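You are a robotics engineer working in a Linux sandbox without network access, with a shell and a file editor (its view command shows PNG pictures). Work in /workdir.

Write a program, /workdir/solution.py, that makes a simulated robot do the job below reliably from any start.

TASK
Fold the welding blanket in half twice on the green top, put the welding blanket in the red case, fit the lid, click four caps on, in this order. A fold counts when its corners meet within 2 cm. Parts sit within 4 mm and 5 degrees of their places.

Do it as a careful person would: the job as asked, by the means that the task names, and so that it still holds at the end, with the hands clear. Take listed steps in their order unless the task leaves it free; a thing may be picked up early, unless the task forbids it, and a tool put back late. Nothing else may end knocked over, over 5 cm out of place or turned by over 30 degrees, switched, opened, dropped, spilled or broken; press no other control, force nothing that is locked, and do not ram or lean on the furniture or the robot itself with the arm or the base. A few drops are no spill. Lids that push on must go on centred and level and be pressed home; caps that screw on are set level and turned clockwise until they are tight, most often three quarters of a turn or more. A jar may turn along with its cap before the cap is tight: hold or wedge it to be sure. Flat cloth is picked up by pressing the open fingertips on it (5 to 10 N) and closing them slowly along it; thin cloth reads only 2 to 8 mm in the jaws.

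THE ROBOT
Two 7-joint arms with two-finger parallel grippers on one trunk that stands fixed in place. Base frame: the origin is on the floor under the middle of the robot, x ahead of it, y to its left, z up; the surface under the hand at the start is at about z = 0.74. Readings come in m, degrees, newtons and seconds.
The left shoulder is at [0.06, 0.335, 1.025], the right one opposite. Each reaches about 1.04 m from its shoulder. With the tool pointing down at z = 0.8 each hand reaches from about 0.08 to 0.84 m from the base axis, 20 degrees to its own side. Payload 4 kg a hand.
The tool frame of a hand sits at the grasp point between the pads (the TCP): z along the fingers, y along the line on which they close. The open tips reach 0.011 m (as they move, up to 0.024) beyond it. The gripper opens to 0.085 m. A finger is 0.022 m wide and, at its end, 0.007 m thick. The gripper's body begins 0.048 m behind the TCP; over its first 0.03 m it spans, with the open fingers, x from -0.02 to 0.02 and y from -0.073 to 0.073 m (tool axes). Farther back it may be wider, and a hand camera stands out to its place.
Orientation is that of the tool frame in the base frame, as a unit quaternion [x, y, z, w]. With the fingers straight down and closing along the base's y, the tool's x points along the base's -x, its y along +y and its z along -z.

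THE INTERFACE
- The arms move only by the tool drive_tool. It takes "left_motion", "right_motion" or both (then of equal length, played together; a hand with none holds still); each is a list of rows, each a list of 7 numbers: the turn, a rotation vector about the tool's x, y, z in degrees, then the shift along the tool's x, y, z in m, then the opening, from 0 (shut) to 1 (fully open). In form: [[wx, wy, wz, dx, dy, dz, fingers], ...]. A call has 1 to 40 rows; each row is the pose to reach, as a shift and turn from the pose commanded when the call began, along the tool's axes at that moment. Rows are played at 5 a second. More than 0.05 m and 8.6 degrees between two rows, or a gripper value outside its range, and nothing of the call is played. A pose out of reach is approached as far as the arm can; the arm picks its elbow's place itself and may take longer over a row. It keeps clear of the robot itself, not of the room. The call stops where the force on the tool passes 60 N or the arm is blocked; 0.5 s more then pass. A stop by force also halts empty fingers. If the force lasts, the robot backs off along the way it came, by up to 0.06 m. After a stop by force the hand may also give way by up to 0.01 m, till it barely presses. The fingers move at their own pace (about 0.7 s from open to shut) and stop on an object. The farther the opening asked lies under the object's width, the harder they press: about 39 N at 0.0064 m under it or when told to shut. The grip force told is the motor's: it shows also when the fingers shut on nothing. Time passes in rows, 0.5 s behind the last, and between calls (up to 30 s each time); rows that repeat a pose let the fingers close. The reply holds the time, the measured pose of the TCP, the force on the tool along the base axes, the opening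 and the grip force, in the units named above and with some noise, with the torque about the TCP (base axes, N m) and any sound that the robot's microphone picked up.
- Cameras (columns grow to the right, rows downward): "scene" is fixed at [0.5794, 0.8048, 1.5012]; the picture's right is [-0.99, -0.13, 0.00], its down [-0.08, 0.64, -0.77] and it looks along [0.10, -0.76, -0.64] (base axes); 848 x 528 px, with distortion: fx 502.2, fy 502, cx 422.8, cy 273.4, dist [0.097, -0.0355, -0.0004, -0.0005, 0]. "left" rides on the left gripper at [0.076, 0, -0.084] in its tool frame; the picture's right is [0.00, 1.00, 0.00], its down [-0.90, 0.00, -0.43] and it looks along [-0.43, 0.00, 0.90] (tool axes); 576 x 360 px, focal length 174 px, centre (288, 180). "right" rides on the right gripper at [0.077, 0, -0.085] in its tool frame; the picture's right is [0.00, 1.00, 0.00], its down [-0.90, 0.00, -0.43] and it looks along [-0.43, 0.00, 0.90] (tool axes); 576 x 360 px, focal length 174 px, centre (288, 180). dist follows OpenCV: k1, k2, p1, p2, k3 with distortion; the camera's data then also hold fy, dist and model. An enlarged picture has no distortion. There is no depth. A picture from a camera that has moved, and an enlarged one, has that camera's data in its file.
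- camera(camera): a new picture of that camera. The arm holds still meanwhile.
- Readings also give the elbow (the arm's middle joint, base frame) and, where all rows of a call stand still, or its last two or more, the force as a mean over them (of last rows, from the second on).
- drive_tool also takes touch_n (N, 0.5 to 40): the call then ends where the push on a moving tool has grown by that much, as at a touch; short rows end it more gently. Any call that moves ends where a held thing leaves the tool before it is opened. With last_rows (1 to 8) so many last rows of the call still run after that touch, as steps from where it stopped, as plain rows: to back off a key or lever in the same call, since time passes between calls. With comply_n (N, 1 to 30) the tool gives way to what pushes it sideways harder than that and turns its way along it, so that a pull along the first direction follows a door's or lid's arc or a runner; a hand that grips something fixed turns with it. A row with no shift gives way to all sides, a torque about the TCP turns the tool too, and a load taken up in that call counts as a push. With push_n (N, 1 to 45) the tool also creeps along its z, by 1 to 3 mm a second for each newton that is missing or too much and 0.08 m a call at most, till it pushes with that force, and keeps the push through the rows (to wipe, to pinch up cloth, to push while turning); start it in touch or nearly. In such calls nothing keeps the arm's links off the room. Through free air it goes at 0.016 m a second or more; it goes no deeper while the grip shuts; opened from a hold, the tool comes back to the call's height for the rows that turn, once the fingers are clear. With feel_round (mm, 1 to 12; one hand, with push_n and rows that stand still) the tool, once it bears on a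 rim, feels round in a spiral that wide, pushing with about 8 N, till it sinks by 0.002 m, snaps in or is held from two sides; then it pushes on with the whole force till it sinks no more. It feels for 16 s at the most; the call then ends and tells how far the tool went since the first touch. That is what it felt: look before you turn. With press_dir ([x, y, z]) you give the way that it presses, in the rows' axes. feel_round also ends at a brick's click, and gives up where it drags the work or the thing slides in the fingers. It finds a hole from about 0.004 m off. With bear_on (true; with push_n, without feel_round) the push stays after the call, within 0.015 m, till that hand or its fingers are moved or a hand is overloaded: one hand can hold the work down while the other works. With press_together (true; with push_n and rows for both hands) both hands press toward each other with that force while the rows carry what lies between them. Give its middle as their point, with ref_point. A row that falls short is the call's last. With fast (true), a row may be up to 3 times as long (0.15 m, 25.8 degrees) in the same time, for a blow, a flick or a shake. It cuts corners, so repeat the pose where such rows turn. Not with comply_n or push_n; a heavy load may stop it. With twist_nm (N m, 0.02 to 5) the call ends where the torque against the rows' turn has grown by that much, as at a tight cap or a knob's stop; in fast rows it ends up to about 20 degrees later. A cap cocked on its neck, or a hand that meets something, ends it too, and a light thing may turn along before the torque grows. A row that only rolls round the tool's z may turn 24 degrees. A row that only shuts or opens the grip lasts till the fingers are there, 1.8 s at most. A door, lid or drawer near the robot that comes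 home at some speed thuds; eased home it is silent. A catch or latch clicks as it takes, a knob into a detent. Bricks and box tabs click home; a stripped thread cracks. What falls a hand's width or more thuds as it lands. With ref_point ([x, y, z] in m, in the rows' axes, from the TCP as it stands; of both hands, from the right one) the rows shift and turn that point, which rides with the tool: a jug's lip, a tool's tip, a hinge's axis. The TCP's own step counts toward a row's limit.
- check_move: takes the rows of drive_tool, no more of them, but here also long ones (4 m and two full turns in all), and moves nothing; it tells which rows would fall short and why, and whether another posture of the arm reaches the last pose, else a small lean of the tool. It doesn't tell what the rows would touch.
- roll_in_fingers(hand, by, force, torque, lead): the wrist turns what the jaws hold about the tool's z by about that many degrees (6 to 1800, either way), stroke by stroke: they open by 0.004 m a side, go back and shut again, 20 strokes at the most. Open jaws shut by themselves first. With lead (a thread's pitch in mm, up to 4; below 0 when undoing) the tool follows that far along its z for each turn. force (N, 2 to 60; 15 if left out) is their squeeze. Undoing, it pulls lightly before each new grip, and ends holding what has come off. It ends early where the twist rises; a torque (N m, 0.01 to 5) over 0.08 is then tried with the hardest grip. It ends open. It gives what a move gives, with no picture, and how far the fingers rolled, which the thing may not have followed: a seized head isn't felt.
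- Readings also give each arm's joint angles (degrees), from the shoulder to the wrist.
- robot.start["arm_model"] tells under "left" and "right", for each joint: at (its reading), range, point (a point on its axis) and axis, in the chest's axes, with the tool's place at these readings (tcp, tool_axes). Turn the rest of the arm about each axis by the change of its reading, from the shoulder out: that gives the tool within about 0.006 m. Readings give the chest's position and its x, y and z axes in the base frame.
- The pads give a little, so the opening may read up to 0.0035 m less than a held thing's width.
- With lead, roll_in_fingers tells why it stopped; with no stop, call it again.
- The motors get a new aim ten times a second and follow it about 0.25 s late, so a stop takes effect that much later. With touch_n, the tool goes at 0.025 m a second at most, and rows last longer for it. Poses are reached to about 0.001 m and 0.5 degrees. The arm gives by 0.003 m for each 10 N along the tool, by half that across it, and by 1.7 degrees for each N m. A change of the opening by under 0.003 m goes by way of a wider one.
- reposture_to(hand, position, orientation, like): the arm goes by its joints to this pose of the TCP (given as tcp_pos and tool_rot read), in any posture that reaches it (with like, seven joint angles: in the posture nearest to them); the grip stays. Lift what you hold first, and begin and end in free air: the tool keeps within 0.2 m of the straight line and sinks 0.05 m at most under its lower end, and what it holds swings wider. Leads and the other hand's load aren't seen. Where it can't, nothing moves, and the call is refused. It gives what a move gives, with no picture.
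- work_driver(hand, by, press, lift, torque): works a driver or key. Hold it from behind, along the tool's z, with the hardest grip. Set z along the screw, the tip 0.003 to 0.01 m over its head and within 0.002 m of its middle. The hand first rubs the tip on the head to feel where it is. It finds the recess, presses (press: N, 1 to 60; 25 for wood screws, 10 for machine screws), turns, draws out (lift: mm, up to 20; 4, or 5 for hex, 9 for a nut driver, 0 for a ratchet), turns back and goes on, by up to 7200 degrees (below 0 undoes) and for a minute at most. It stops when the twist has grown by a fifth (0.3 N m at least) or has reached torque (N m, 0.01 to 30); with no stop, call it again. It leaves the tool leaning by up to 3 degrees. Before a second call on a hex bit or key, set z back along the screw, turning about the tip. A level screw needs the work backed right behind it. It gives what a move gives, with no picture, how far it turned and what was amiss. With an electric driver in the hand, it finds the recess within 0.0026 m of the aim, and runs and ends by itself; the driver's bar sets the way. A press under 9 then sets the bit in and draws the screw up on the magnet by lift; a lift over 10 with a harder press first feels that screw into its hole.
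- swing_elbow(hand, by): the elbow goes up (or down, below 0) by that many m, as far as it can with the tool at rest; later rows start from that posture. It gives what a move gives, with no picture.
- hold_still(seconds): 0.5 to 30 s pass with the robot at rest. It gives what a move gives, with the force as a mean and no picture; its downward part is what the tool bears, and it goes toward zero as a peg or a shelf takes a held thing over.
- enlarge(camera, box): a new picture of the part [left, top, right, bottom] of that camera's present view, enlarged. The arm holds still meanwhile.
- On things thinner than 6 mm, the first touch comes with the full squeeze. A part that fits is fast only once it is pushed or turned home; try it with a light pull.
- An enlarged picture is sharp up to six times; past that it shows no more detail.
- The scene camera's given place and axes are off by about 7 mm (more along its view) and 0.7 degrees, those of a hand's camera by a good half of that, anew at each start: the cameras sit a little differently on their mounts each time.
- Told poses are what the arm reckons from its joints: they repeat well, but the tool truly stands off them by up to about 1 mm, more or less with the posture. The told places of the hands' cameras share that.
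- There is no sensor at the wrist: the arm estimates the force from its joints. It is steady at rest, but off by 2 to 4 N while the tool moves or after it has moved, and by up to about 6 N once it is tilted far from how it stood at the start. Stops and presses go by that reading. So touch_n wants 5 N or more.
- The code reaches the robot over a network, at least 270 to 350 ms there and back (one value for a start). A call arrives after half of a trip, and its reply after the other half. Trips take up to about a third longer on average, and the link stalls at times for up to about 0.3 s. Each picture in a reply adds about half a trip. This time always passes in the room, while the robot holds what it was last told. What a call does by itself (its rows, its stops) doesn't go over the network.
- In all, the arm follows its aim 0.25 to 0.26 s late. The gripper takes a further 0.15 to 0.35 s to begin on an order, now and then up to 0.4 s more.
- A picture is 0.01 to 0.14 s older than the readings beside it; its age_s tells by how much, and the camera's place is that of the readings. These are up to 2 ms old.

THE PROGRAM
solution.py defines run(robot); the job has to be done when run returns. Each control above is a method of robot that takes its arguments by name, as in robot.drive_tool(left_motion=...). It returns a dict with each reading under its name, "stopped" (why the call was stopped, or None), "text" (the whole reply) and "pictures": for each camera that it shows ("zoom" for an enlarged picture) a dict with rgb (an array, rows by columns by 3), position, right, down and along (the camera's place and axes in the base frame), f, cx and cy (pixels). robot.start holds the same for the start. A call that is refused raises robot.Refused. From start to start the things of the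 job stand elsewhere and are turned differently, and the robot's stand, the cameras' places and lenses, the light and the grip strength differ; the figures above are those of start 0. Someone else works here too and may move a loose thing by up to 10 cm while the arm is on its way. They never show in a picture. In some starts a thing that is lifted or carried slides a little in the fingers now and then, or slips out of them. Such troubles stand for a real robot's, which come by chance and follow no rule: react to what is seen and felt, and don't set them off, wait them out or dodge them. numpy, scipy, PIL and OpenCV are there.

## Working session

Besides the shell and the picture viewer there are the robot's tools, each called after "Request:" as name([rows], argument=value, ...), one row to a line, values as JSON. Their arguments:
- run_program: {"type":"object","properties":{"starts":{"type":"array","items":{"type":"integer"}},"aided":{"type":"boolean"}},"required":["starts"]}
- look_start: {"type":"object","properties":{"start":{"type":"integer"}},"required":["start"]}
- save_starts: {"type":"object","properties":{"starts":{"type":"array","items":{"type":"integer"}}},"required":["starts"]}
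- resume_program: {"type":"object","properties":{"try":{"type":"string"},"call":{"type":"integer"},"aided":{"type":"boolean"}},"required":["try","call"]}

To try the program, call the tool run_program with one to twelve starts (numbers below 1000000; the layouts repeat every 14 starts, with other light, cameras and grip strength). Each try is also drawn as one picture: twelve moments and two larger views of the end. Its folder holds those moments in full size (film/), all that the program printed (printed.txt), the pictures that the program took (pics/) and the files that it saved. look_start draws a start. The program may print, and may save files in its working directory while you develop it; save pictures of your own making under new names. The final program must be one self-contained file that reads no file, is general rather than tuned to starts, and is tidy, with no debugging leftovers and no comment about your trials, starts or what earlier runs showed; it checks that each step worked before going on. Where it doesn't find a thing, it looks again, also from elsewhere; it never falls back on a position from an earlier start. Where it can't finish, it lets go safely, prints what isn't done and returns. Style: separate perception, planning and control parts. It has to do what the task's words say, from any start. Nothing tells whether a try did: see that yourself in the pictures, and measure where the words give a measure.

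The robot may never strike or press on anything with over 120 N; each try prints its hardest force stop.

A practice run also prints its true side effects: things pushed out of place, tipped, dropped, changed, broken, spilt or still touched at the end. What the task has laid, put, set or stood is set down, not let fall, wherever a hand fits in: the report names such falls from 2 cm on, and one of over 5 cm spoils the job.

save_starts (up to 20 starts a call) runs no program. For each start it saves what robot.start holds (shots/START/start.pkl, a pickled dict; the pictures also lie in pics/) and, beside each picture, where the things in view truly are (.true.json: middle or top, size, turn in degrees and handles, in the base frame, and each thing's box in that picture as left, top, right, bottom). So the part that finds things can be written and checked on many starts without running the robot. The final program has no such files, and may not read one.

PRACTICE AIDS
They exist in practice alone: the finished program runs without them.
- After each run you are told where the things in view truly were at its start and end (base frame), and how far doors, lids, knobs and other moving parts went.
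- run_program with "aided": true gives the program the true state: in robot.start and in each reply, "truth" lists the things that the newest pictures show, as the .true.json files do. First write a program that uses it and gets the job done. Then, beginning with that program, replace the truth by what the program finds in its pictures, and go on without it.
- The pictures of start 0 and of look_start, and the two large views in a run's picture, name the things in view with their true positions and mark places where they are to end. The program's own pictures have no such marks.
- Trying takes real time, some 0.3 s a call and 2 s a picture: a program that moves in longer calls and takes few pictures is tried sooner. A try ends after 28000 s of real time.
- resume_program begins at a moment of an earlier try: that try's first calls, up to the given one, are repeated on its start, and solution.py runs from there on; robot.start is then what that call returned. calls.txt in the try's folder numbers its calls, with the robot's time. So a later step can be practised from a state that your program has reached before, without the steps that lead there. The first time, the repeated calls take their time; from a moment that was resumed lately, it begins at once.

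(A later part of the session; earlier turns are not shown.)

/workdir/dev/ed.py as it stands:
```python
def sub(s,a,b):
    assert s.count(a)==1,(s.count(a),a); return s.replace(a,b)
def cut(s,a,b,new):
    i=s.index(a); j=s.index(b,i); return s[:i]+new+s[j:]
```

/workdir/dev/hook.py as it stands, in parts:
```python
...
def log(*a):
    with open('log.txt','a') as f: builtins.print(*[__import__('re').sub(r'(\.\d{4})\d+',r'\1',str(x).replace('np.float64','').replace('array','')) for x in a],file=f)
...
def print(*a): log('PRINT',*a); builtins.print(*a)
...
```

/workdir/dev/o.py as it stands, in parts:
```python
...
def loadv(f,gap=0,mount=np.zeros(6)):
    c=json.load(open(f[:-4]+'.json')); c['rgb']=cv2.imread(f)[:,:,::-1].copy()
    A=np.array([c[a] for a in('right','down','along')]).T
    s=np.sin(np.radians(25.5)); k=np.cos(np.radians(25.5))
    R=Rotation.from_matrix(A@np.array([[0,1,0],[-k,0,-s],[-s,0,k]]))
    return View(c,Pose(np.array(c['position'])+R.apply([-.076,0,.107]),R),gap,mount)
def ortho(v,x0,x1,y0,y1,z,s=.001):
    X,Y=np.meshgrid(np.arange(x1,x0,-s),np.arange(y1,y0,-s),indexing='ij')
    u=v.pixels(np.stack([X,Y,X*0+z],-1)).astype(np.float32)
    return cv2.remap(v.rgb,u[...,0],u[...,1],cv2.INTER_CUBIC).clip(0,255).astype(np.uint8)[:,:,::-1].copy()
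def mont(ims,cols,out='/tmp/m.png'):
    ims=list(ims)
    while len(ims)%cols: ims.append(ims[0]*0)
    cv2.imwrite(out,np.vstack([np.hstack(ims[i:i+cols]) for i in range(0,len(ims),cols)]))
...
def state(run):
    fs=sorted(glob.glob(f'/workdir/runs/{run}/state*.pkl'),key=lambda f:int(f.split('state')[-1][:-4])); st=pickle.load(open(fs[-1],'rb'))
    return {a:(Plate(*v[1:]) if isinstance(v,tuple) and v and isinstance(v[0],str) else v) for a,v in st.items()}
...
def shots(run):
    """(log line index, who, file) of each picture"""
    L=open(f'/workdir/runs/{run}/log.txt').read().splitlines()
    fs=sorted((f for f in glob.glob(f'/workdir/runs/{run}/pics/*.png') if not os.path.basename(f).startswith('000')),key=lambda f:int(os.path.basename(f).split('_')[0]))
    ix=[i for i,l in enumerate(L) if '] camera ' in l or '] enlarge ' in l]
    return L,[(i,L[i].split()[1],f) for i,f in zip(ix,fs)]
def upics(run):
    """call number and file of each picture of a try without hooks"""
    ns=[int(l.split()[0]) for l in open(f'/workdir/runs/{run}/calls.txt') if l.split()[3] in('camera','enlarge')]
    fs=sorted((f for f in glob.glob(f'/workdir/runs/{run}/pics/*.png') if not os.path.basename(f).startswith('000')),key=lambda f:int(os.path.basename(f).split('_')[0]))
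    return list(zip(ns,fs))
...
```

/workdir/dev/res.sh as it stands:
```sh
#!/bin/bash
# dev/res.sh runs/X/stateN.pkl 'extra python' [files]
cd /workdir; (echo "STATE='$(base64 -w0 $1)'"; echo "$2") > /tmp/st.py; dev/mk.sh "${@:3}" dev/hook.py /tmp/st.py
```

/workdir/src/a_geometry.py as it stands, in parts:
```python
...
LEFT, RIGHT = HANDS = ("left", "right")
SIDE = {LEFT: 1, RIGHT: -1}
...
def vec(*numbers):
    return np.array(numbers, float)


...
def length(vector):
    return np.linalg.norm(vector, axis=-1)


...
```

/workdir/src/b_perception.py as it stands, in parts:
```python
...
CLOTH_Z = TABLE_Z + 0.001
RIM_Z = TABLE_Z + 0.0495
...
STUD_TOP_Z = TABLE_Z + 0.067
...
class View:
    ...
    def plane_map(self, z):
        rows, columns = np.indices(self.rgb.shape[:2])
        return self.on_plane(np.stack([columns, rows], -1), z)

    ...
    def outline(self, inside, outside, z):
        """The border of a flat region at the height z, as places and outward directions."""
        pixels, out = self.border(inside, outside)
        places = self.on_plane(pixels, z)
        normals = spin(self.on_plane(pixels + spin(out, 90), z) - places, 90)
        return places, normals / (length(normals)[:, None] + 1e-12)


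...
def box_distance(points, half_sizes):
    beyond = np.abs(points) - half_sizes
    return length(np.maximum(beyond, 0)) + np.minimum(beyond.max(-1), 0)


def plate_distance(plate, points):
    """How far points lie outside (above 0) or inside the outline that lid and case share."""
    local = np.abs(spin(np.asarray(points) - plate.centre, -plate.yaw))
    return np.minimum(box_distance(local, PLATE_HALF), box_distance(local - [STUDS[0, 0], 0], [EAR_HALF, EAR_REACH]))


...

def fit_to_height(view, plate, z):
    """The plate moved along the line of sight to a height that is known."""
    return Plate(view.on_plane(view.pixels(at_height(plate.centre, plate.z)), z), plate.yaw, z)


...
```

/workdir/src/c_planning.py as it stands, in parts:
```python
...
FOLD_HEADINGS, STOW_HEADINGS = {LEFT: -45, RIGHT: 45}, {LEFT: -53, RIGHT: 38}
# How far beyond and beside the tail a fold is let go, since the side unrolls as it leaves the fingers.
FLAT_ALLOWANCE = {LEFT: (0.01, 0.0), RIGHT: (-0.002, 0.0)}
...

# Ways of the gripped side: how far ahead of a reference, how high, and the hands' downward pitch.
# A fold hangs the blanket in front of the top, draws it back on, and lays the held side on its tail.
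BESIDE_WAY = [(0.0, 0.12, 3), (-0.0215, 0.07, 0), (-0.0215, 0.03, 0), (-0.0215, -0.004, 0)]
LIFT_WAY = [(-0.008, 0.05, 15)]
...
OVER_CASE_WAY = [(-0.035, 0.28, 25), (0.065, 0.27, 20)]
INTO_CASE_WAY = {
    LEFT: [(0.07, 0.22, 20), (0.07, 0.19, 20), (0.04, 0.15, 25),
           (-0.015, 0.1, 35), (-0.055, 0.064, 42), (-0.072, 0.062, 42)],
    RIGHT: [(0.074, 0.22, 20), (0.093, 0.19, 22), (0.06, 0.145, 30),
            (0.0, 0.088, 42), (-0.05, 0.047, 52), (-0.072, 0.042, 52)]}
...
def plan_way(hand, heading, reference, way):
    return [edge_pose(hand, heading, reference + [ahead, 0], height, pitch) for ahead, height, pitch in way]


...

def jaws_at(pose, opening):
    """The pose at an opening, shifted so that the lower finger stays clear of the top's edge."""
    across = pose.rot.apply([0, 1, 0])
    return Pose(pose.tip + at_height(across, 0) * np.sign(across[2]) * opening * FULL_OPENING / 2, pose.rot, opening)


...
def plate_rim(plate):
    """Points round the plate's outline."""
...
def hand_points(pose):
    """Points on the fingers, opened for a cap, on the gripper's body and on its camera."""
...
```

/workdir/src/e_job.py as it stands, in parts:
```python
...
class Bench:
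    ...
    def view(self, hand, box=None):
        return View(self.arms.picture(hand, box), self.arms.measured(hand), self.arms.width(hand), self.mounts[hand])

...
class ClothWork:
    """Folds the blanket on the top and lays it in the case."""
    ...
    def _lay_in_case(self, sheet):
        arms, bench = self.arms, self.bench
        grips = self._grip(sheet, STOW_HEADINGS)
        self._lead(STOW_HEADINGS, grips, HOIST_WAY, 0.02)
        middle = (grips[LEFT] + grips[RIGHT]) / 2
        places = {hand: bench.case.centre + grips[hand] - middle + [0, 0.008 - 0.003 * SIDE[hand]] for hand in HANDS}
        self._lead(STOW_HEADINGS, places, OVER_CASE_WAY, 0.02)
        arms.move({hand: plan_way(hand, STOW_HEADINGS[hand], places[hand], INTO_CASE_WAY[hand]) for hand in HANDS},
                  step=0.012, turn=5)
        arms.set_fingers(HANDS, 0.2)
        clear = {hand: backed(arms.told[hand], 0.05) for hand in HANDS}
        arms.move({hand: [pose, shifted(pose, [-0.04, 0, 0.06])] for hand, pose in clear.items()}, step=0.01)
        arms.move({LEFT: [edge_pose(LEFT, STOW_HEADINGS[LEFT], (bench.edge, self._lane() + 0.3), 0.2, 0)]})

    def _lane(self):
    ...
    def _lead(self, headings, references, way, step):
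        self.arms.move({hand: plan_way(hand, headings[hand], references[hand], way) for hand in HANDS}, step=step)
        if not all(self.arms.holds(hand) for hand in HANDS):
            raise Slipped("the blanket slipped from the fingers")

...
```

Request:
resume_program(try="050_start33", call=109, aided=true)

```text
start 33: the program ran to its end; ended at 362 s after 37 calls; force stops 0; side effects: none; picture: runs/055_start33/film.png
truly, at the start (base frame, m): welding blanket middle [0.757, -0.017, 0.741], its own corners [[0.569, 0.203, 0.741], [0.543, -0.197, 0.741], [0.939, -0.23, 0.741], [0.965, 0.17, 0.741]], 100% lying open; green top top [0.87, 0.0, 0.74], turned -90.0 degrees; blanket case top [0.715, -0.385, 0.744], turned -90.0 degrees; case lid middle [0.757, 0.378, 0.758], turned -174.0 degrees; black cap middle [0.553, 0.28, 0.748], turned 63.0 degrees; black cap middle [0.581, 0.429, 0.748], turned 166.0 degrees; black cap middle [0.579, 0.328, 0.748], turned -141.0 degrees; black cap middle [0.587, 0.487, 0.748], turned 91.0 degrees; red case middle [0.715, -0.385, 0.773], turned -90.0 degrees
truly, at the end (base frame, m): welding blanket middle [0.707, -0.377, 0.748], its own corners [[0.619, -0.475, 0.75], [0.617, -0.471, 0.745], [0.619, -0.477, 0.746], [0.615, -0.474, 0.748]], 27% lying open; green top top [0.87, 0.0, 0.74], turned -90.0 degrees; blanket case top [0.715, -0.385, 0.744], turned -90.0 degrees; case lid middle [0.757, 0.378, 0.758], turned -174.0 degrees; black cap middle [0.553, 0.28, 0.748], turned 63.0 degrees; black cap middle [0.581, 0.429, 0.748], turned 166.0 degrees; black cap middle [0.579, 0.328, 0.748], turned -141.0 degrees; black cap middle [0.587, 0.487, 0.748], turned 91.0 degrees; red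 case middle [0.715, -0.385, 0.773], turned -90.0 degrees
The job is done.
```

```bash
cd /workdir && python3 - <<'E'
exec(open('/workdir/dev/o.py').read())
L,S=shots('055_start33')
mont([cv2.imread(s[2]) for s in S if '_x' in s[1]],2)
E
```

```text
(no output)
```

View /tmp/m.png

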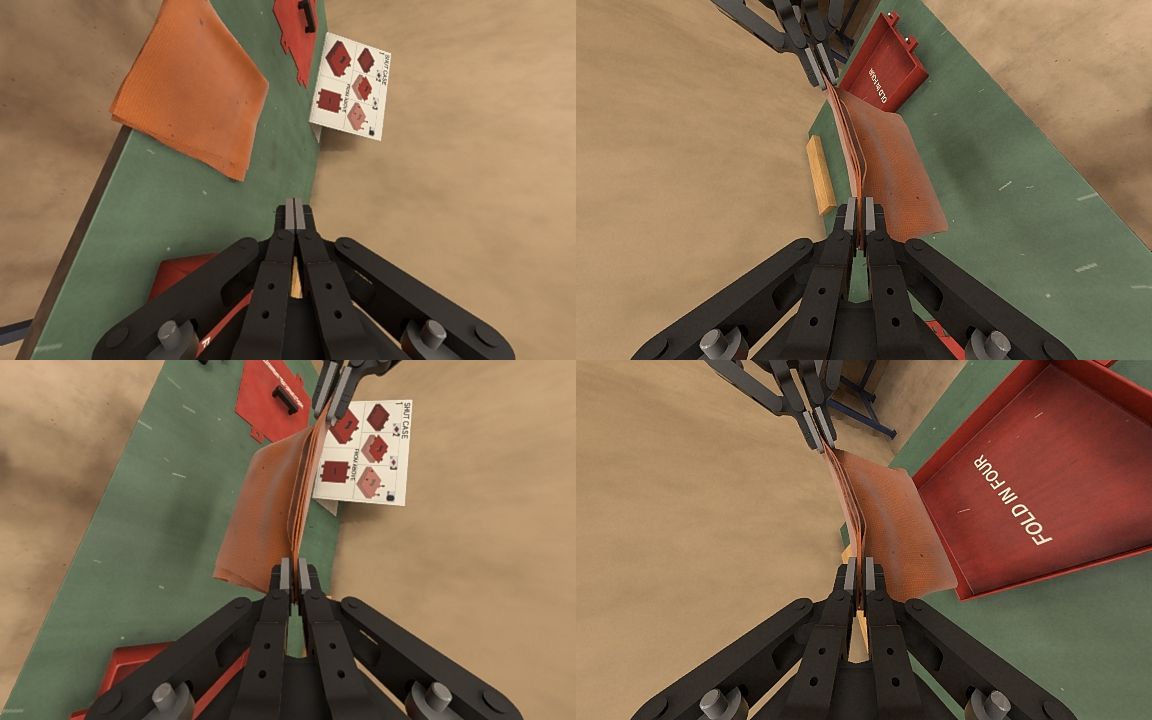

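```bash
cd /workdir && python3 - <<'E'
import sys; sys.path.insert(0,'dev')
from ed import *
f='src/b_perception.py'; s=open(f).read()
s=sub(s,"def fit_to_height(",'''def case_shift(views, case):
    """How far the case has been moved, by the parts of its rim that show beside the held packet;
    zero unless that is plain."""
    rim = np.vstack([view.outline(view.red, view.green, RIM_Z)[0] for view in views])
    rim = rim[plate_distance(case, rim) < 0.12][::3]
    steps = np.arange(-0.108, 0.109, 0.003)
    shifts = sorted((vec(x, y) for x in steps for y in steps), key=length)
    votes = [np.sum(np.maximum(0, 1 - np.abs(plate_distance(case, rim - shift)) / 0.012)) for shift in shifts]
    return shifts[np.argmax(votes)] if max(votes) > max(0.5 * len(rim), 1.5 * votes[0], 40) else vec(0, 0)


def fit_to_height(''')
open(f,'w').write(s)
f='src/e_job.py'; s=open(f).read()
s=sub(s,"""        self._lead(STOW_HEADINGS, places, OVER_CASE_WAY, 0.02)
""","""        self._lead(STOW_HEADINGS, places, OVER_CASE_WAY, 0.02)
        shift = case_shift([bench.view(hand) for hand in HANDS], bench.case)
        log('case shift',shift)
        if shift.any():
            bench.case = bench.case._replace(centre=bench.case.centre + shift)
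            places = {hand: places[hand] + shift for hand in HANDS}
            self._lead(STOW_HEADINGS, places, OVER_CASE_WAY[-1:], 0.01)
""")
open(f,'w').write(s)
E
python3 - <<'E'
exec(open('/workdir/dev/o.py').read())
st=state('055_start33'); fs=sorted(glob.glob('runs/055_start33/pics/*.png'))[-3:-1]; print(fs)
V=[loadv(f,.004,st['mounts'][f[:-4].split('_')[-1]]) for f in fs]; c=st['case']; print(c)
for d in ([0,0],[.005,0],[.012,0],[.02,0],[-.02,0],[0,.01],[0,.02],[0,-.02],[.05,0],[-.05,0],[.07,.07],[-.07,.03],[0,-.1]):
    t=time.time(); print(d,case_shift(V,c._replace(centre=c.centre-d)),round(time.time()-t,2))
ims=[]
for v in V:
    im=ortho(v,.5,.95,-.6,-.15,RIM_Z); P=v.outline(v.red,v.green,RIM_Z)[0]; print(len(P),np.percentile(plate_distance(c,P),[5,25,50,75,95]))
    for p in P: cv2.circle(im,(int((-.15-p[1])*1000),int((.95-p[0])*1000)),1,(255,255,0))
    for p in plate_rim(c): cv2.circle(im,(int((-.15-p[1])*1000),int((.95-p[0])*1000)),2,(255,255,255))
    ims.append(im)
mont(ims,2)
E
```

```text
['runs/055_start33/pics/168_left.png', 'runs/055_start33/pics/169_right.png']
P([ 0.7158 -0.3858] -90.0 z0.7895 t[0. 0.])
[0, 0] [0. 0.] 0.38
[0.005, 0] [0. 0.] 0.39
[0.012, 0] [0. 0.] 0.38
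[0.02, 0] [0. 0.] 0.38
[-0.02, 0] [0. 0.] 0.37
[0, 0.01] [0.    0.009] 0.38
[0, 0.02] [0.    0.021] 0.37
[0, -0.02] [ 0.    -0.021] 0.37
[0.05, 0] [0. 0.] 0.39
[-0.05, 0] [0. 0.] 0.38
[0.07, 0.07] [0.069 0.069] 0.38
[-0.07, 0.03] [-0.069  0.03 ] 0.37
[0, -0.1] [ 0.    -0.099] 0.37
367 [-0.0008  0.0001  0.0004  0.0008  0.0011]
334 [-0.001  -0.0003 -0.0001 -0.      0.0002]
```

View /tmp/m.png

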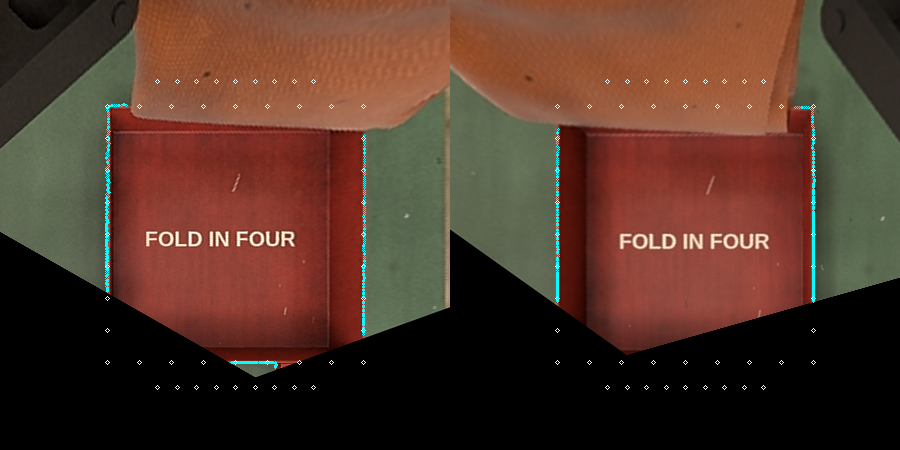

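```bash
cd /workdir && python3 - <<'E'
import sys; sys.path.insert(0,'dev')
from ed import *
f='src/b_perception.py'; s=open(f).read()
s=sub(s,"    return shifts[np.argmax(votes)] if max(votes) > max(0.5 * len(rim), 1.5 * votes[0], 40) else vec(0, 0)",
"    best = shifts[np.argmax(votes)]\n    return best if length(best) > 0.008 and max(votes) > max(0.6 * len(rim), votes[0] + 10, 40) else 0 * best")
open(f,'w').write(s)
E
python3 - <<'E'
exec(open('/workdir/dev/o.py').read())
st=state('055_start33'); fs=sorted(glob.glob('runs/055_start33/pics/*.png'))[-3:-1]
V=[loadv(f,.004,st['mounts'][f[:-4].split('_')[-1]]) for f in fs]; c=st['case']
for d in ([0,0],[.005,0],[.012,0],[.02,0],[-.02,0],[0,.01],[.05,0],[-.05,0],[.07,.07],[0,-.1]): print(d,case_shift(V,c._replace(centre=c.centre-d)),end='; ')
E
cat > /tmp/x3.py <<'E'

_lay=ClothWork._lay_in_case
def _x(self,sheet):
    b=self.bench; b.case=b.case._replace(centre=b.case.centre+[-0.05,0.05]); _lay(self,sheet)
ClothWork._lay_in_case=_x
E
dev/res.sh runs/050_start33/state109.pkl 'ONLY=[4]' /tmp/x3.py
```

```text
[0, 0] [0. 0.]; [0.005, 0] [0. 0.]; [0.012, 0] [0.012 0.   ]; [0.02, 0] [0.021 0.   ]; [-0.02, 0] [-0.021  0.   ]; [0, 0.01] [0.    0.009]; [0.05, 0] [0.051 0.   ]; [-0.05, 0] [-0.051  0.   ]; [0.07, 0.07] [0.069 0.069]; [0, -0.1] [ 0.    -0.099]; 
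```

Request:
resume_program(try="050_start33", call=109, aided=true)

```text
start 33: the program ran to its end; ended at 360 s after 36 calls; force stops 0; side effects: none; picture: runs/056_start33/film.png
truly, at the start (base frame, m): welding blanket middle [0.757, -0.017, 0.741], its own corners [[0.569, 0.203, 0.741], [0.543, -0.197, 0.741], [0.939, -0.23, 0.741], [0.965, 0.17, 0.741]], 100% lying open; green top top [0.87, 0.0, 0.74], turned -90.0 degrees; blanket case top [0.715, -0.385, 0.744], turned -90.0 degrees; case lid middle [0.757, 0.378, 0.758], turned -174.0 degrees; black cap middle [0.553, 0.28, 0.748], turned 63.0 degrees; black cap middle [0.581, 0.429, 0.748], turned 166.0 degrees; black cap middle [0.579, 0.328, 0.748], turned -141.0 degrees; black cap middle [0.587, 0.487, 0.748], turned 91.0 degrees; red case middle [0.715, -0.385, 0.773], turned -90.0 degrees
truly, at the end (base frame, m): welding blanket middle [0.705, -0.375, 0.748], its own corners [[0.617, -0.474, 0.749], [0.615, -0.469, 0.745], [0.617, -0.474, 0.746], [0.613, -0.472, 0.748]], 27% lying open; green top top [0.87, 0.0, 0.74], turned -90.0 degrees; blanket case top [0.715, -0.385, 0.744], turned -90.0 degrees; case lid middle [0.757, 0.378, 0.758], turned -174.0 degrees; black cap middle [0.553, 0.28, 0.748], turned 63.0 degrees; black cap middle [0.581, 0.429, 0.748], turned 166.0 degrees; black cap middle [0.579, 0.328, 0.748], turned -141.0 degrees; black cap middle [0.587, 0.487, 0.748], turned 91.0 degrees; red case middle [0.715, -0.385, 0.773], turned -90.0 degrees
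The job is done.
```

```bash
cd /workdir && grep "case shift\|^area" runs/056_start33/log.txt
```

```text
area 0.0 0
case shift [ 0.048 -0.048]
area 1.0413 0
```

```bash
cd /workdir && grep -h "CLOTH stowed" runs/050_*/log.txt | cut -c1-120; python3 - <<'E'
exec(open('/workdir/dev/o.py').read())
for d in sorted(glob.glob('runs/050_*')+glob.glob('runs/056_*')):
    run=d[5:]; st=state(run); L,S=shots(run); k=next((i for i,l in enumerate(L) if l.startswith('CLOTH stowed')))
    f=[s for s in S if s[0]<k][-1][2] if '050' in run else sorted(glob.glob(d+'/pics/*.png'))[-1]
    v=loadv(f,0,st['mounts']['right']); c=st['case']
    P=v.plane_map(CLOTH_Z+.008)[ndimage.binary_opening(v.orange,iterations=2)&(plate_distance(c,v.plane_map(RIM_Z))<0)]-c.centre
    print(run,(1000*np.percentile(P,[.3,99.7],axis=0).T).round().tolist())
for off in ([0,.008],[.005,0]):
  for h in HANDS:
    ref=vec(.715,-.385)+[0,.075*SIDE[h]-.003*SIDE[h]]+np.array(off)
    p=plan_way(h,STOW_HEADINGS[h],ref,INTO_CASE_WAY[h])[-1]; H=hand_points(p)-[.715,-.385,0]
    wall=np.hypot(np.abs(box_distance(H[:,:2],.126)),np.maximum(H[:,2]-RIM_Z,0)); stud=np.hypot(length(np.abs(H[:,:2])-[.14,.06]),np.maximum(H[:,2]-STUD_TOP_Z,0))
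    print(off,h,wall.min().round(3),stud.min().round(3),'cam',H[-1])
E
```

```text
CLOTH stowed [[0.616, -0.521, 0.749], [0.617, -0.523, 0.745], [0.615, -0.524, 0.747], [0.612, -0.519, 0.749]] top 0.768 
CLOTH stowed [[0.612, -0.564, 0.749], [0.619, -0.569, 0.745], [0.617, -0.568, 0.746], [0.611, -0.562, 0.748]] top 0.771 
CLOTH stowed [[0.616, -0.516, 0.75], [0.616, -0.517, 0.745], [0.617, -0.521, 0.747], [0.615, -0.513, 0.748]] top 0.771 o
CLOTH stowed [[0.616, -0.367, 0.75], [0.617, -0.369, 0.745], [0.618, -0.371, 0.747], [0.614, -0.364, 0.749]] top 0.781 o
CLOTH stowed [[0.612, -0.504, 0.75], [0.616, -0.512, 0.745], [0.612, -0.511, 0.746], [0.613, -0.507, 0.749]] top 0.773 o
CLOTH stowed [[0.617, -0.48, 0.751], [0.62, -0.474, 0.745], [0.621, -0.476, 0.746], [0.616, -0.476, 0.748]] top 0.778 op
CLOTH stowed [[0.612, -0.468, 0.75], [0.617, -0.475, 0.745], [0.615, -0.475, 0.746], [0.61, -0.467, 0.749]] top 0.773 op
CLOTH stowed [[0.619, -0.475, 0.749], [0.616, -0.472, 0.745], [0.617, -0.476, 0.746], [0.614, -0.474, 0.748]] top 0.772 
CLOTH stowed [[0.62, -0.477, 0.751], [0.62, -0.47, 0.745], [0.622, -0.473, 0.746], [0.618, -0.472, 0.748]] top 0.769 ope
CLOTH stowed [[0.617, -0.559, 0.75], [0.619, -0.571, 0.746], [0.616, -0.571, 0.747], [0.615, -0.559, 0.748]] top 0.772 o
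050_start16 [[-113.0, 95.0], [-92.0, 112.0]]
050_start26 [[-109.0, 96.0], [-89.0, 117.0]]
050_start28 [[-111.0, 97.0], [-89.0, 115.0]]
050_start29 [[-111.0, 98.0], [-90.0, 114.0]]
050_start30 [[-108.0, 95.0], [-90.0, 120.0]]
050_start31 [[-109.0, 99.0], [-94.0, 110.0]]
050_start32 [[-115.0, 94.0], [-92.0, 114.0]]
050_start33 [[-113.0, 96.0], [-92.0, 111.0]]
050_start34 [[-114.0, 100.0], [-91.0, 116.0]]
050_start8 [[-112.0, 98.0], [-86.0, 121.0]]
056_start33 [[-112.0, 95.0], [-91.0, 112.0]]
[0, 0.008] left 0.012 0.046 cam [-0.1475  0.0979  0.917 ]
[0, 0.008] right 0.007 0.03 cam [-0.1266 -0.047   0.9085]
[0.005, 0] left 0.011 0.048 cam [-0.1425  0.0899  0.917 ]
[0.005, 0] right 0.005 0.039 cam [-0.1216 -0.055   0.9085]
```

```bash
cd /workdir && python3 - <<'E'
import sys; sys.path.insert(0,'dev')
from ed import *
f='src/e_job.py'; s=open(f).read()
s=sub(s,"""        middle = (grips[LEFT] + grips[RIGHT]) / 2
        places = {hand: bench.case.centre + grips[hand] - middle + [0, 0.008 - 0.003 * SIDE[hand]] for hand in HANDS}
""","""        places = plan_stowing(grips, bench.case)
""")
s=sub(s,"            places = {hand: places[hand] + shift for hand in HANDS}\n","            places = plan_stowing(grips, bench.case)\n")
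open(f,'w').write(s)
f='src/c_planning.py'; s=open(f).read()
s=sub(s,"def jaws_at(",'''def plan_stowing(grips, case):
    """Each hand's reference for its way into the case, with a little slack in the held side."""
    middle = (grips[LEFT] + grips[RIGHT]) / 2
    return {hand: case.centre + STOW_ALLOWANCE + grips[hand] - middle - [0, 0.003 * SIDE[hand]] for hand in HANDS}


def jaws_at(''')
s=sub(s,"\n\n# Ways of the gripped side","\nSTOW_ALLOWANCE = (0.007, -0.002)\n\n# Ways of the gripped side")
s=sub(s,"# How far beyond and beside the tail a fold is let go, since the side unrolls as it leaves the fingers.","# How far beyond and beside its place the held side is let go, since it unrolls as it leaves the fingers.")
open(f,'w').write(s)
E
dev/res.sh runs/050_start33/state109.pkl 'ONLY=[4]'
```

```text
(no output)
```

Request:
resume_program(try="050_start33", call=109, aided=true)

```text
start 33: the program ran to its end; ended at 360 s after 36 calls; force stops 0; side effects: none; picture: runs/057_start33/film.png
truly, at the start (base frame, m): welding blanket middle [0.757, -0.017, 0.741], its own corners [[0.569, 0.203, 0.741], [0.543, -0.197, 0.741], [0.939, -0.23, 0.741], [0.965, 0.17, 0.741]], 100% lying open; green top top [0.87, 0.0, 0.74], turned -90.0 degrees; blanket case top [0.715, -0.385, 0.744], turned -90.0 degrees; case lid middle [0.757, 0.378, 0.758], turned -174.0 degrees; black cap middle [0.553, 0.28, 0.748], turned 63.0 degrees; black cap middle [0.581, 0.429, 0.748], turned 166.0 degrees; black cap middle [0.579, 0.328, 0.748], turned -141.0 degrees; black cap middle [0.587, 0.487, 0.748], turned 91.0 degrees; red case middle [0.715, -0.385, 0.773], turned -90.0 degrees
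truly, at the end (base frame, m): welding blanket middle [0.715, -0.387, 0.748], its own corners [[0.628, -0.485, 0.75], [0.625, -0.482, 0.745], [0.628, -0.486, 0.746], [0.624, -0.483, 0.748]], 26% lying open; green top top [0.87, 0.0, 0.74], turned -90.0 degrees; blanket case top [0.715, -0.385, 0.744], turned -90.0 degrees; case lid middle [0.757, 0.378, 0.758], turned -174.0 degrees; black cap middle [0.553, 0.28, 0.748], turned 63.0 degrees; black cap middle [0.581, 0.429, 0.748], turned 166.0 degrees; black cap middle [0.579, 0.328, 0.748], turned -141.0 degrees; black cap middle [0.587, 0.487, 0.748], turned 91.0 degrees; red case middle [0.715, -0.385, 0.773], turned -90.0 degrees
The job is done.
```

```bash
cd /workdir && grep -h "\[_lay_in_case.* t=\|case shift" runs/057_start33/log.txt runs/056_start33/log.txt | sed -E 's/ +/ /g' | cut -c1-260
```

```text
case shift [0. 0.]
27 [_lay_in_case<stow<go] t=327.1 r=104 l [ 0.6484 -0.3175 0.8018] F[-0.2, -6.6, -0.5] w0.0044 g26 J[16, 86, -74, 52, 63, 29, 63] | r [ 0.6507 -0.4573 0.7828] F[-1.5, 5.8, 2.4] w0.004 g27 J[-56, 79, -70, 64, 33, 66, 117]
29 [_lay_in_case<stow<go] t=332.6 r=112 l [ 0.6011 -0.2778 0.8942] F[-2.5, -3.3, 0.4] w0.0172 g0 J[10, 72, -71, 69, 63, 28, 50] | r [ 0.6008 -0.4898 0.8828] F[-2.8, 1.8, -1.2] w0.0172 g0 J[-63, 69, -73, 68, 28, 74, 116]
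30 [_lay_in_case<stow<go] t=337.3 r=114 l [0.5104 0.279 0.9408] F[-2.5, -1.7, 0.2] w0.0172 g0 J[-48, 38, -15, 128, 97, -60, 73]
case shift [ 0.048 -0.048]
27 [_lay_in_case<_x<stow] t=328.8 r=111 l [ 0.6408 -0.3058 0.8023] F[-1.4, -6.7, 0.3] w0.0044 g27 J[14, 84, -71, 56, 61, 27, 62] | r [ 0.6417 -0.4459 0.7825] F[-1.5, 3.6, 1.9] w0.0044 g26 J[-57, 78, -70, 68, 33, 63, 115]
29 [_lay_in_case<_x<stow] t=334.7 r=120 l [ 0.592 -0.2653 0.8944] F[-0.5, -1.2, 0.2] w0.0172 g0 J[8, 69, -67, 73, 60, 25, 49] | r [ 0.5917 -0.4774 0.8832] F[-1.1, -0.4, 1.1] w0.0172 g0 J[-64, 68, -74, 72, 28, 71, 114]
30 [_lay_in_case<_x<stow] t=338.5 r=121 l [0.5098 0.2808 0.941 ] F[-2.4, -2.6, 1.9] w0.0172 g0 J[-49, 38, -16, 128, 97, -60, 73]
```

```bash
cd /workdir && python3 dev/final.py; python3 -c "import solution"; rm -rf __pycache__; cp solution.py /tmp/final_058.py
```

```text
leftovers []
1825 lines; long: []
```

Request:
run_program(starts=[45,46,47,48,49,50,51,52,53,54,55,56])

```text
start 45: the program ran to its end; ended at 726 s after 298 calls; force stops 0; side effects: none; picture: runs/058_start45/film.png
truly, at the start (base frame, m): welding blanket middle [0.76, 0.0, 0.741], its own corners [[0.55, 0.2, 0.741], [0.563, -0.201, 0.741], [0.961, -0.194, 0.741], [0.948, 0.207, 0.741]], 100% lying open; green top top [0.87, 0.0, 0.74], turned -90.0 degrees; blanket case top [0.715, -0.385, 0.744], turned -90.0 degrees; case lid middle [0.761, 0.382, 0.758], turned -86.0 degrees; black cap middle [0.566, 0.231, 0.748], turned 158.0 degrees; black cap middle [0.544, 0.284, 0.748], turned 124.0 degrees; black cap middle [0.531, 0.501, 0.748], turned 142.0 degrees; black cap middle [0.568, 0.396, 0.748], turned -152.0 degrees; red case middle [0.715, -0.385, 0.773], turned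 -90.0 degrees
truly, at the end (base frame, m): green top top [0.87, 0.0, 0.74], turned -90.0 degrees; blanket case top [0.714, -0.386, 0.744], turned -90.0 degrees; case lid middle [0.714, -0.385, 0.81], turned -90.0 degrees; black cap middle [0.853, -0.325, 0.804], turned 107.0 degrees; black cap middle [0.854, -0.445, 0.804], turned 67.0 degrees; black cap middle [0.574, -0.447, 0.804], turned 54.0 degrees; black cap middle [0.573, -0.327, 0.804], turned 141.0 degrees; red case middle [0.714, -0.386, 0.773], turned -90.0 degrees
Trying to fit the lid: the load slipped from the fingers.
Trying to click the caps on: the load slipped from the fingers.
The job is done.

start 46: the program ran to its end; ended at 789 s after 341 calls; force stops 0; side effects: none; picture: runs/058_start46/film.png
truly, at the start (base frame, m): welding blanket middle [0.741, -0.014, 0.741], its own corners [[0.522, 0.175, 0.741], [0.556, -0.225, 0.741], [0.953, -0.197, 0.741], [0.918, 0.202, 0.741]], 100% lying open; green top top [0.87, 0.0, 0.74], turned -90.0 degrees; blanket case top [0.715, -0.385, 0.744], turned -90.0 degrees; case lid middle [0.771, 0.431, 0.758], turned -90.0 degrees; black cap middle [0.571, 0.295, 0.748], turned 29.0 degrees; black cap middle [0.68, 0.226, 0.748], turned 118.0 degrees; black cap middle [0.583, 0.382, 0.748], turned -35.0 degrees; black cap middle [0.738, 0.247, 0.748], turned -61.0 degrees
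truly, at the end (base frame, m): green top top [0.87, 0.0, 0.74], turned -90.0 degrees; blanket case top [0.715, -0.385, 0.744], turned -90.0 degrees; case lid middle [0.714, -0.386, 0.81], turned -90.0 degrees; black cap middle [0.575, -0.445, 0.804], turned -179.0 degrees; black cap middle [0.855, -0.445, 0.804], turned 67.0 degrees; black cap middle [0.575, -0.325, 0.804], turned -103.0 degrees; black cap middle [0.855, -0.325, 0.804], turned -107.0 degrees; red case middle [0.715, -0.385, 0.773], turned -90.0 degrees
Trying to fit the lid: the load slipped from the fingers.
Trying to click the caps on: the load slipped from the fingers.
The job is done.

start 47: the program ran to its end; ended at 687 s after 293 calls; force stops 0; side effects: none; picture: runs/058_start47/film.png
truly, at the start (base frame, m): welding blanket middle [0.757, -0.017, 0.741], its own corners [[0.569, 0.203, 0.741], [0.543, -0.197, 0.741], [0.939, -0.23, 0.741], [0.965, 0.17, 0.741]], 100% lying open; green top top [0.87, 0.0, 0.74], turned -90.0 degrees; blanket case top [0.715, -0.385, 0.744], turned -90.0 degrees; case lid middle [0.757, 0.378, 0.758], turned -174.0 degrees; black cap middle [0.553, 0.28, 0.748], turned 63.0 degrees; black cap middle [0.581, 0.429, 0.748], turned 166.0 degrees; black cap middle [0.579, 0.328, 0.748], turned -141.0 degrees; black cap middle [0.587, 0.487, 0.748], turned 91.0 degrees; red case middle [0.715, -0.385, 0.773], turned -90.0 degrees
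truly, at the end (base frame, m): green top top [0.87, 0.0, 0.74], turned -90.0 degrees; blanket case top [0.715, -0.385, 0.744], turned -90.0 degrees; case lid middle [0.715, -0.386, 0.81], turned -90.0 degrees; black cap middle [0.855, -0.325, 0.804], turned 15.0 degrees; black cap middle [0.575, -0.325, 0.804], turned 100.0 degrees; black cap middle [0.855, -0.445, 0.804], turned 157.0 degrees; black cap middle [0.575, -0.445, 0.804], turned 3.0 degrees; red case middle [0.715, -0.385, 0.773], turned -90.0 degrees
The job is done.

start 48: the program ran to its end; ended at 667 s after 276 calls; force stops 0; side effects: none; picture: runs/058_start48/film.png
truly, at the start (base frame, m): welding blanket middle [0.774, -0.01, 0.741], its own corners [[0.575, 0.201, 0.741], [0.569, -0.201, 0.741], [0.966, -0.214, 0.741], [0.973, 0.187, 0.741]], 100% lying open; green top top [0.87, 0.0, 0.74], turned -90.0 degrees; blanket case top [0.715, -0.385, 0.744], turned -90.0 degrees; case lid middle [0.767, 0.382, 0.758], turned 8.0 degrees; black cap middle [0.561, 0.417, 0.748], turned 135.0 degrees; black cap middle [0.552, 0.225, 0.748], turned -50.0 degrees; black cap middle [0.58, 0.365, 0.748], turned 39.0 degrees; black cap middle [0.543, 0.318, 0.748], turned -54.0 degrees; red case middle [0.715, -0.385, 0.773], turned -90.0 degrees
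truly, at the end (base frame, m): green top top [0.87, 0.0, 0.74], turned -90.0 degrees; blanket case top [0.715, -0.385, 0.744], turned -90.0 degrees; case lid middle [0.715, -0.384, 0.81], turned -90.0 degrees; black cap middle [0.575, -0.445, 0.804], turned 57.0 degrees; black cap middle [0.855, -0.325, 0.804], turned -102.0 degrees; black cap middle [0.575, -0.325, 0.804], turned -20.0 degrees; red case middle [0.715, -0.385, 0.773], turned -90.0 degrees
The job is done.

start 49: the program ran to its end; ended at 633 s after 269 calls; force stops 0; side effects: none; picture: runs/058_start49/film.png
truly, at the start (base frame, m): welding blanket middle [0.776, 0.008, 0.741], its own corners [[0.571, 0.213, 0.741], [0.576, -0.189, 0.741], [0.974, -0.19, 0.741], [0.969, 0.211, 0.744]], 100% lying open; green top top [0.87, 0.0, 0.74], turned -90.0 degrees; blanket case top [0.715, -0.385, 0.744], turned -90.0 degrees; case lid middle [0.778, 0.442, 0.758], turned 169.0 degrees; black cap middle [0.568, 0.316, 0.748], turned -48.0 degrees; black cap middle [0.572, 0.364, 0.748], turned 37.0 degrees; black cap middle [0.613, 0.228, 0.748], turned -64.0 degrees; black cap middle [0.558, 0.452, 0.748], turned -134.0 degrees
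truly, at the end (base frame, m): green top top [0.87, 0.0, 0.74], turned -90.0 degrees; blanket case top [0.715, -0.385, 0.744], turned -90.0 degrees; case lid middle [0.716, -0.385, 0.81], turned -90.0 degrees; black cap middle [0.855, -0.445, 0.804], turned -110.0 degrees; black cap middle [0.575, -0.325, 0.804], turned -22.0 degrees; black cap middle [0.855, -0.325, 0.804], turned -106.0 degrees; black cap middle [0.575, -0.445, 0.804], turned 142.0 degrees; red case middle [0.715, -0.385, 0.773], turned -90.0 degrees
The job is done.

start 50: the program ran to its end; ended at 634 s after 268 calls; force stops 0; side effects: none; picture: runs/058_start50/film.png
truly, at the start (base frame, m): welding blanket middle [0.738, -0.114, 0.741], its own corners [[0.53, 0.087, 0.741], [0.542, -0.314, 0.741], [0.939, -0.309, 0.741], [0.927, 0.093, 0.741]], 100% lying open; green top top [0.87, -0.1, 0.74], turned -90.0 degrees; blanket case top [0.715, -0.485, 0.744], turned -90.0 degrees; case lid middle [0.765, 0.308, 0.758], turned -170.0 degrees; black cap middle [0.56, 0.137, 0.748], turned -68.0 degrees; black cap middle [0.554, 0.212, 0.748], turned 72.0 degrees; black cap middle [0.578, 0.337, 0.748], turned -155.0 degrees; black cap middle [0.541, 0.418, 0.748], turned -119.0 degrees; red case middle [0.715, -0.485, 0.773], turned -90.0 degrees
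truly, at the end (base frame, m): green top top [0.87, -0.1, 0.74], turned -90.0 degrees; blanket case top [0.715, -0.485, 0.744], turned -90.0 degrees; case lid middle [0.715, -0.486, 0.81], turned -90.0 degrees; black cap middle [0.855, -0.545, 0.804], turned -125.0 degrees; black cap middle [0.855, -0.425, 0.804], turned 17.0 degrees; black cap middle [0.575, -0.545, 0.804], turned 130.0 degrees; black cap middle [0.575, -0.425, 0.804], turned 160.0 degrees; red case middle [0.715, -0.485, 0.773], turned -90.0 degrees
The job is done.

start 51: the program ran to its end; ended at 726 s after 305 calls; force stops 0; side effects: none; picture: runs/058_start51/film.png
truly, at the start (base frame, m): welding blanket middle [0.76, 0.05, 0.741], its own corners [[0.55, 0.25, 0.741], [0.563, -0.151, 0.741], [0.961, -0.144, 0.741], [0.948, 0.257, 0.741]], 100% lying open; green top top [0.87, 0.05, 0.74], turned -90.0 degrees; blanket case top [0.715, -0.335, 0.744], turned -90.0 degrees; case lid middle [0.777, 0.445, 0.758], turned -91.0 degrees; black cap middle [0.696, 0.638, 0.748], turned -48.0 degrees; black cap middle [0.588, 0.351, 0.748], turned 152.0 degrees; black cap middle [0.525, 0.15, 0.748], turned 139.0 degrees; black cap middle [0.567, 0.479, 0.748], turned 111.0 degrees
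truly, at the end (base frame, m): green top top [0.87, 0.05, 0.74], turned -90.0 degrees; blanket case top [0.715, -0.335, 0.744], turned -90.0 degrees; case lid middle [0.714, -0.336, 0.81], turned -90.0 degrees; black cap middle [0.575, -0.395, 0.804], turned -141.0 degrees; black cap middle [0.855, -0.275, 0.804], turned 95.0 degrees; black cap middle [0.855, -0.395, 0.804], turned 97.0 degrees; black cap middle [0.575, -0.275, 0.804], turned 43.0 degrees; red case middle [0.715, -0.335, 0.773], turned -90.0 degrees
The job is done.

start 52: the program ran to its end; ended at 647 s after 269 calls; force stops 0; side effects: none; picture: runs/058_start52/film.png
truly, at the start (base frame, m): welding blanket middle [0.722, -0.131, 0.741], its own corners [[0.513, 0.069, 0.741], [0.527, -0.332, 0.741], [0.924, -0.324, 0.741], [0.91, 0.076, 0.741]], 100% lying open; green top top [0.87, -0.1, 0.74], turned -90.0 degrees; blanket case top [0.715, -0.485, 0.744], turned -90.0 degrees; case lid middle [0.783, 0.316, 0.758], turned 90.0 degrees; black cap middle [0.542, 0.365, 0.748], turned -179.0 degrees; black cap middle [0.55, 0.167, 0.748], turned -93.0 degrees; black cap middle [0.558, 0.43, 0.748], turned 33.0 degrees; black cap middle [0.642, 0.144, 0.748], turned -12.0 degrees
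truly, at the end (base frame, m): green top top [0.87, -0.1, 0.74], turned -90.0 degrees; blanket case top [0.715, -0.485, 0.744], turned -90.0 degrees; case lid middle [0.714, -0.486, 0.81], turned -90.0 degrees; black cap middle [0.575, -0.545, 0.804], turned 103.0 degrees; black cap middle [0.855, -0.425, 0.804], turned -143.0 degrees; black cap middle [0.575, -0.425, 0.804], turned -48.0 degrees; black cap middle [0.855, -0.545, 0.804], turned -66.0 degrees; red case middle [0.715, -0.485, 0.773], turned -90.0 degrees
The job is done.

start 53: the program ran to its end; ended at 679 s after 286 calls; force stops 0; side effects: none; picture: runs/058_start53/film.png
truly, at the start (base frame, m): welding blanket middle [0.737, -0.022, 0.741], its own corners [[0.531, 0.181, 0.741], [0.539, -0.22, 0.741], [0.936, -0.219, 0.741], [0.929, 0.183, 0.741]], 100% lying open; green top top [0.87, 0.0, 0.74], turned -90.0 degrees; blanket case top [0.715, -0.385, 0.744], turned -90.0 degrees; case lid middle [0.736, 0.461, 0.758], turned -1.0 degrees; black cap middle [0.765, 0.249, 0.748], turned -90.0 degrees; black cap middle [0.575, 0.284, 0.748], turned -173.0 degrees; black cap middle [0.572, 0.336, 0.748], turned 79.0 degrees; black cap middle [0.567, 0.424, 0.748], turned 35.0 degrees
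truly, at the end (base frame, m): green top top [0.87, 0.0, 0.74], turned -90.0 degrees; blanket case top [0.715, -0.385, 0.744], turned -90.0 degrees; case lid middle [0.715, -0.386, 0.81], turned -90.0 degrees; black cap middle [0.855, -0.445, 0.804], turned -150.0 degrees; black cap middle [0.855, -0.325, 0.804], turned 136.0 degrees; black cap middle [0.575, -0.445, 0.804], turned 7.0 degrees; black cap middle [0.575, -0.325, 0.804], turned -33.0 degrees; red case middle [0.715, -0.385, 0.773], turned -90.0 degrees
The job is done.

start 54: the program ran to its end; ended at 303 s after 135 calls; force stops 0; side effects: none; picture: runs/058_start54/film.png
truly, at the start (base frame, m): welding blanket middle [0.767, -0.128, 0.741], its own corners [[0.558, 0.073, 0.741], [0.571, -0.329, 0.741], [0.969, -0.322, 0.741], [0.956, 0.079, 0.741]], 100% lying open; green top top [0.87, -0.1, 0.74], turned -90.0 degrees; blanket case top [0.715, -0.485, 0.744], turned -90.0 degrees; case lid middle [0.774, 0.3, 0.758], turned -90.0 degrees; black cap middle [0.547, 0.131, 0.748], turned -64.0 degrees; black cap middle [0.671, 0.117, 0.748], turned 170.0 degrees; black cap middle [0.567, 0.279, 0.748], turned -137.0 degrees; black cap middle [0.585, 0.427, 0.748], turned 105.0 degrees
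truly, at the end (base frame, m): welding blanket middle [0.612, -0.057, 0.747], its own corners [[0.506, -0.166, 0.74], [0.514, -0.176, 0.742], [0.488, -0.088, 0.717], [0.67, -0.101, 0.75]], 29% lying open; green top top [0.87, -0.1, 0.74], turned -90.0 degrees; blanket case top [0.715, -0.485, 0.744], turned -90.0 degrees; case lid middle [0.774, 0.3, 0.758], turned -90.0 degrees; black cap middle [0.547, 0.131, 0.748], turned -64.0 degrees; black cap middle [0.59, 0.184, 0.748], turned 174.0 degrees; black cap middle [0.567, 0.279, 0.748], turned -137.0 degrees; black cap middle [0.585, 0.427, 0.748], turned 105.0 degrees; red case middle [0.715, -0.485, 0.773], turned -90.0 degrees
Trying to fold it in half again: the fold is not true.
Trying to fold it in half again: the blanket does not lie as it should.
Trying to fold it in half again: the blanket does not lie as it should.
Trying to fold it in half again: the blanket does not lie as it should.
Not done: fold it in half again, put it in the case, fit the lid, click the caps on.

start 55: the program ran to its end; ended at 653 s after 272 calls; force stops 0; side effects: none; picture: runs/058_start55/film.png
truly, at the start (base frame, m): welding blanket middle [0.742, -0.121, 0.741], its own corners [[0.523, 0.068, 0.741], [0.557, -0.332, 0.741], [0.954, -0.304, 0.741], [0.919, 0.095, 0.741]], 100% lying open; green top top [0.87, -0.1, 0.74], turned -90.0 degrees; blanket case top [0.715, -0.485, 0.744], turned -90.0 degrees; case lid middle [0.72, 0.346, 0.758], turned 8.0 degrees; black cap middle [0.623, 0.122, 0.748], turned -41.0 degrees; black cap middle [0.535, 0.306, 0.748], turned 129.0 degrees; black cap middle [0.528, 0.441, 0.748], turned -36.0 degrees; black cap middle [0.702, 0.142,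 0.748], turned -118.0 degrees; red case middle [0.715, -0.485, 0.773], turned -90.0 degrees
truly, at the end (base frame, m): green top top [0.87, -0.1, 0.74], turned -90.0 degrees; blanket case top [0.715, -0.485, 0.744], turned -90.0 degrees; case lid middle [0.714, -0.486, 0.81], turned -90.0 degrees; black cap middle [0.855, -0.425, 0.804], turned -86.0 degrees; black cap middle [0.575, -0.545, 0.804], turned 53.0 degrees; black cap middle [0.575, -0.425, 0.804], turned -116.0 degrees; black cap middle [0.855, -0.545, 0.804], turned -170.0 degrees; red case middle [0.715, -0.485, 0.773], turned -90.0 degrees
The job is done.

start 56: the program ran to its end; ended at 673 s after 264 calls; force stops 0; side effects: none; picture: runs/058_start56/film.png
truly, at the start (base frame, m): welding blanket middle [0.734, -0.071, 0.741], its own corners [[0.535, 0.14, 0.741], [0.529, -0.262, 0.741], [0.926, -0.275, 0.741], [0.933, 0.126, 0.741]], 100% lying open; green top top [0.87, -0.05, 0.74], turned -90.0 degrees; blanket case top [0.715, -0.435, 0.744], turned -90.0 degrees; case lid middle [0.758, 0.323, 0.758], turned 92.0 degrees; black cap middle [0.551, 0.202, 0.748], turned -95.0 degrees; black cap middle [0.547, 0.325, 0.748], turned 1.0 degrees; black cap middle [0.554, 0.252, 0.748], turned -32.0 degrees; black cap middle [0.568, 0.399, 0.748], turned 9.0 degrees; red case middle [0.715, -0.435, 0.773], turned -90.0 degrees
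truly, at the end (base frame, m): green top top [0.87, -0.05, 0.74], turned -90.0 degrees; blanket case top [0.714, -0.435, 0.744], turned -90.0 degrees; case lid middle [0.714, -0.434, 0.81], turned -90.0 degrees; black cap middle [0.854, -0.375, 0.804], turned -145.0 degrees; black cap middle [0.574, -0.375, 0.804], turned -57.0 degrees; black cap middle [0.854, -0.495, 0.804], turned -89.0 degrees; black cap middle [0.574, -0.495, 0.804], turned -76.0 degrees; red case middle [0.714, -0.435, 0.773], turned -90.0 degrees
The job is done.
```

```bash
cd /workdir; python3 - <<'E'
exec(open('/workdir/dev/o.py').read())
P=[(n,f) for n,f in upics('058_start54') if 66<n<122]
ims=[]
for n,f in P:
    im=cv2.resize(cv2.imread(f),(384,240),interpolation=cv2.INTER_AREA); cv2.putText(im,f'{n} '+os.path.basename(f),(2,14),0,.5,(255,255,255),1); ims.append(im)
mont(ims[-16:],4)
E
sed -n '60,122p' runs/058_start54/calls.txt | awk '{printf "%s:%s:%s ", $1,$2,substr($4,1,3)}'
```

```text
60:126.1:cam 61:129.7:dri 62:130.0:cam 63:130.6:cam 64:133.2:dri 65:133.5:cam 66:134.0:cam 67:135.8:dri 68:137.2:dri 69:138.7:dri 70:143.2:dri 71:144.6:dri 72:149.0:dri 73:154.2:rep 74:161.2:rep 75:163.0:dri 76:163.4:cam 77:163.9:cam 78:165.6:dri 79:165.9:cam 80:166.5:cam 81:170.9:dri 82:174.4:dri 83:177.7:dri 84:186.6:dri 85:190.3:dri 86:190.6:cam 87:191.3:cam 88:195.0:dri 89:196.1:dri 90:199.4:dri 91:202.6:dri 92:206.1:dri 93:209.5:dri 94:209.8:cam 95:210.3:cam 96:217.2:rep 97:223.7:rep 98:224.0:cam 99:224.5:cam 100:227.0:dri 101:228.9:dri 102:231.0:dri 103:232.6:dri 104:238.6:dri 105:244.5:dri 106:244.9:cam 107:245.4:cam 108:248.4:dri 109:248.7:cam 110:249.2:cam 111:251.1:dri 112:252.5:dri 113:254.0:dri 114:258.6:dri 115:260.0:dri 116:264.5:dri 117:267.5:dri 118:271.1:dri 119:274.5:dri 120:279.9:rep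 121:285.4:rep 122:287.3:dri 
```

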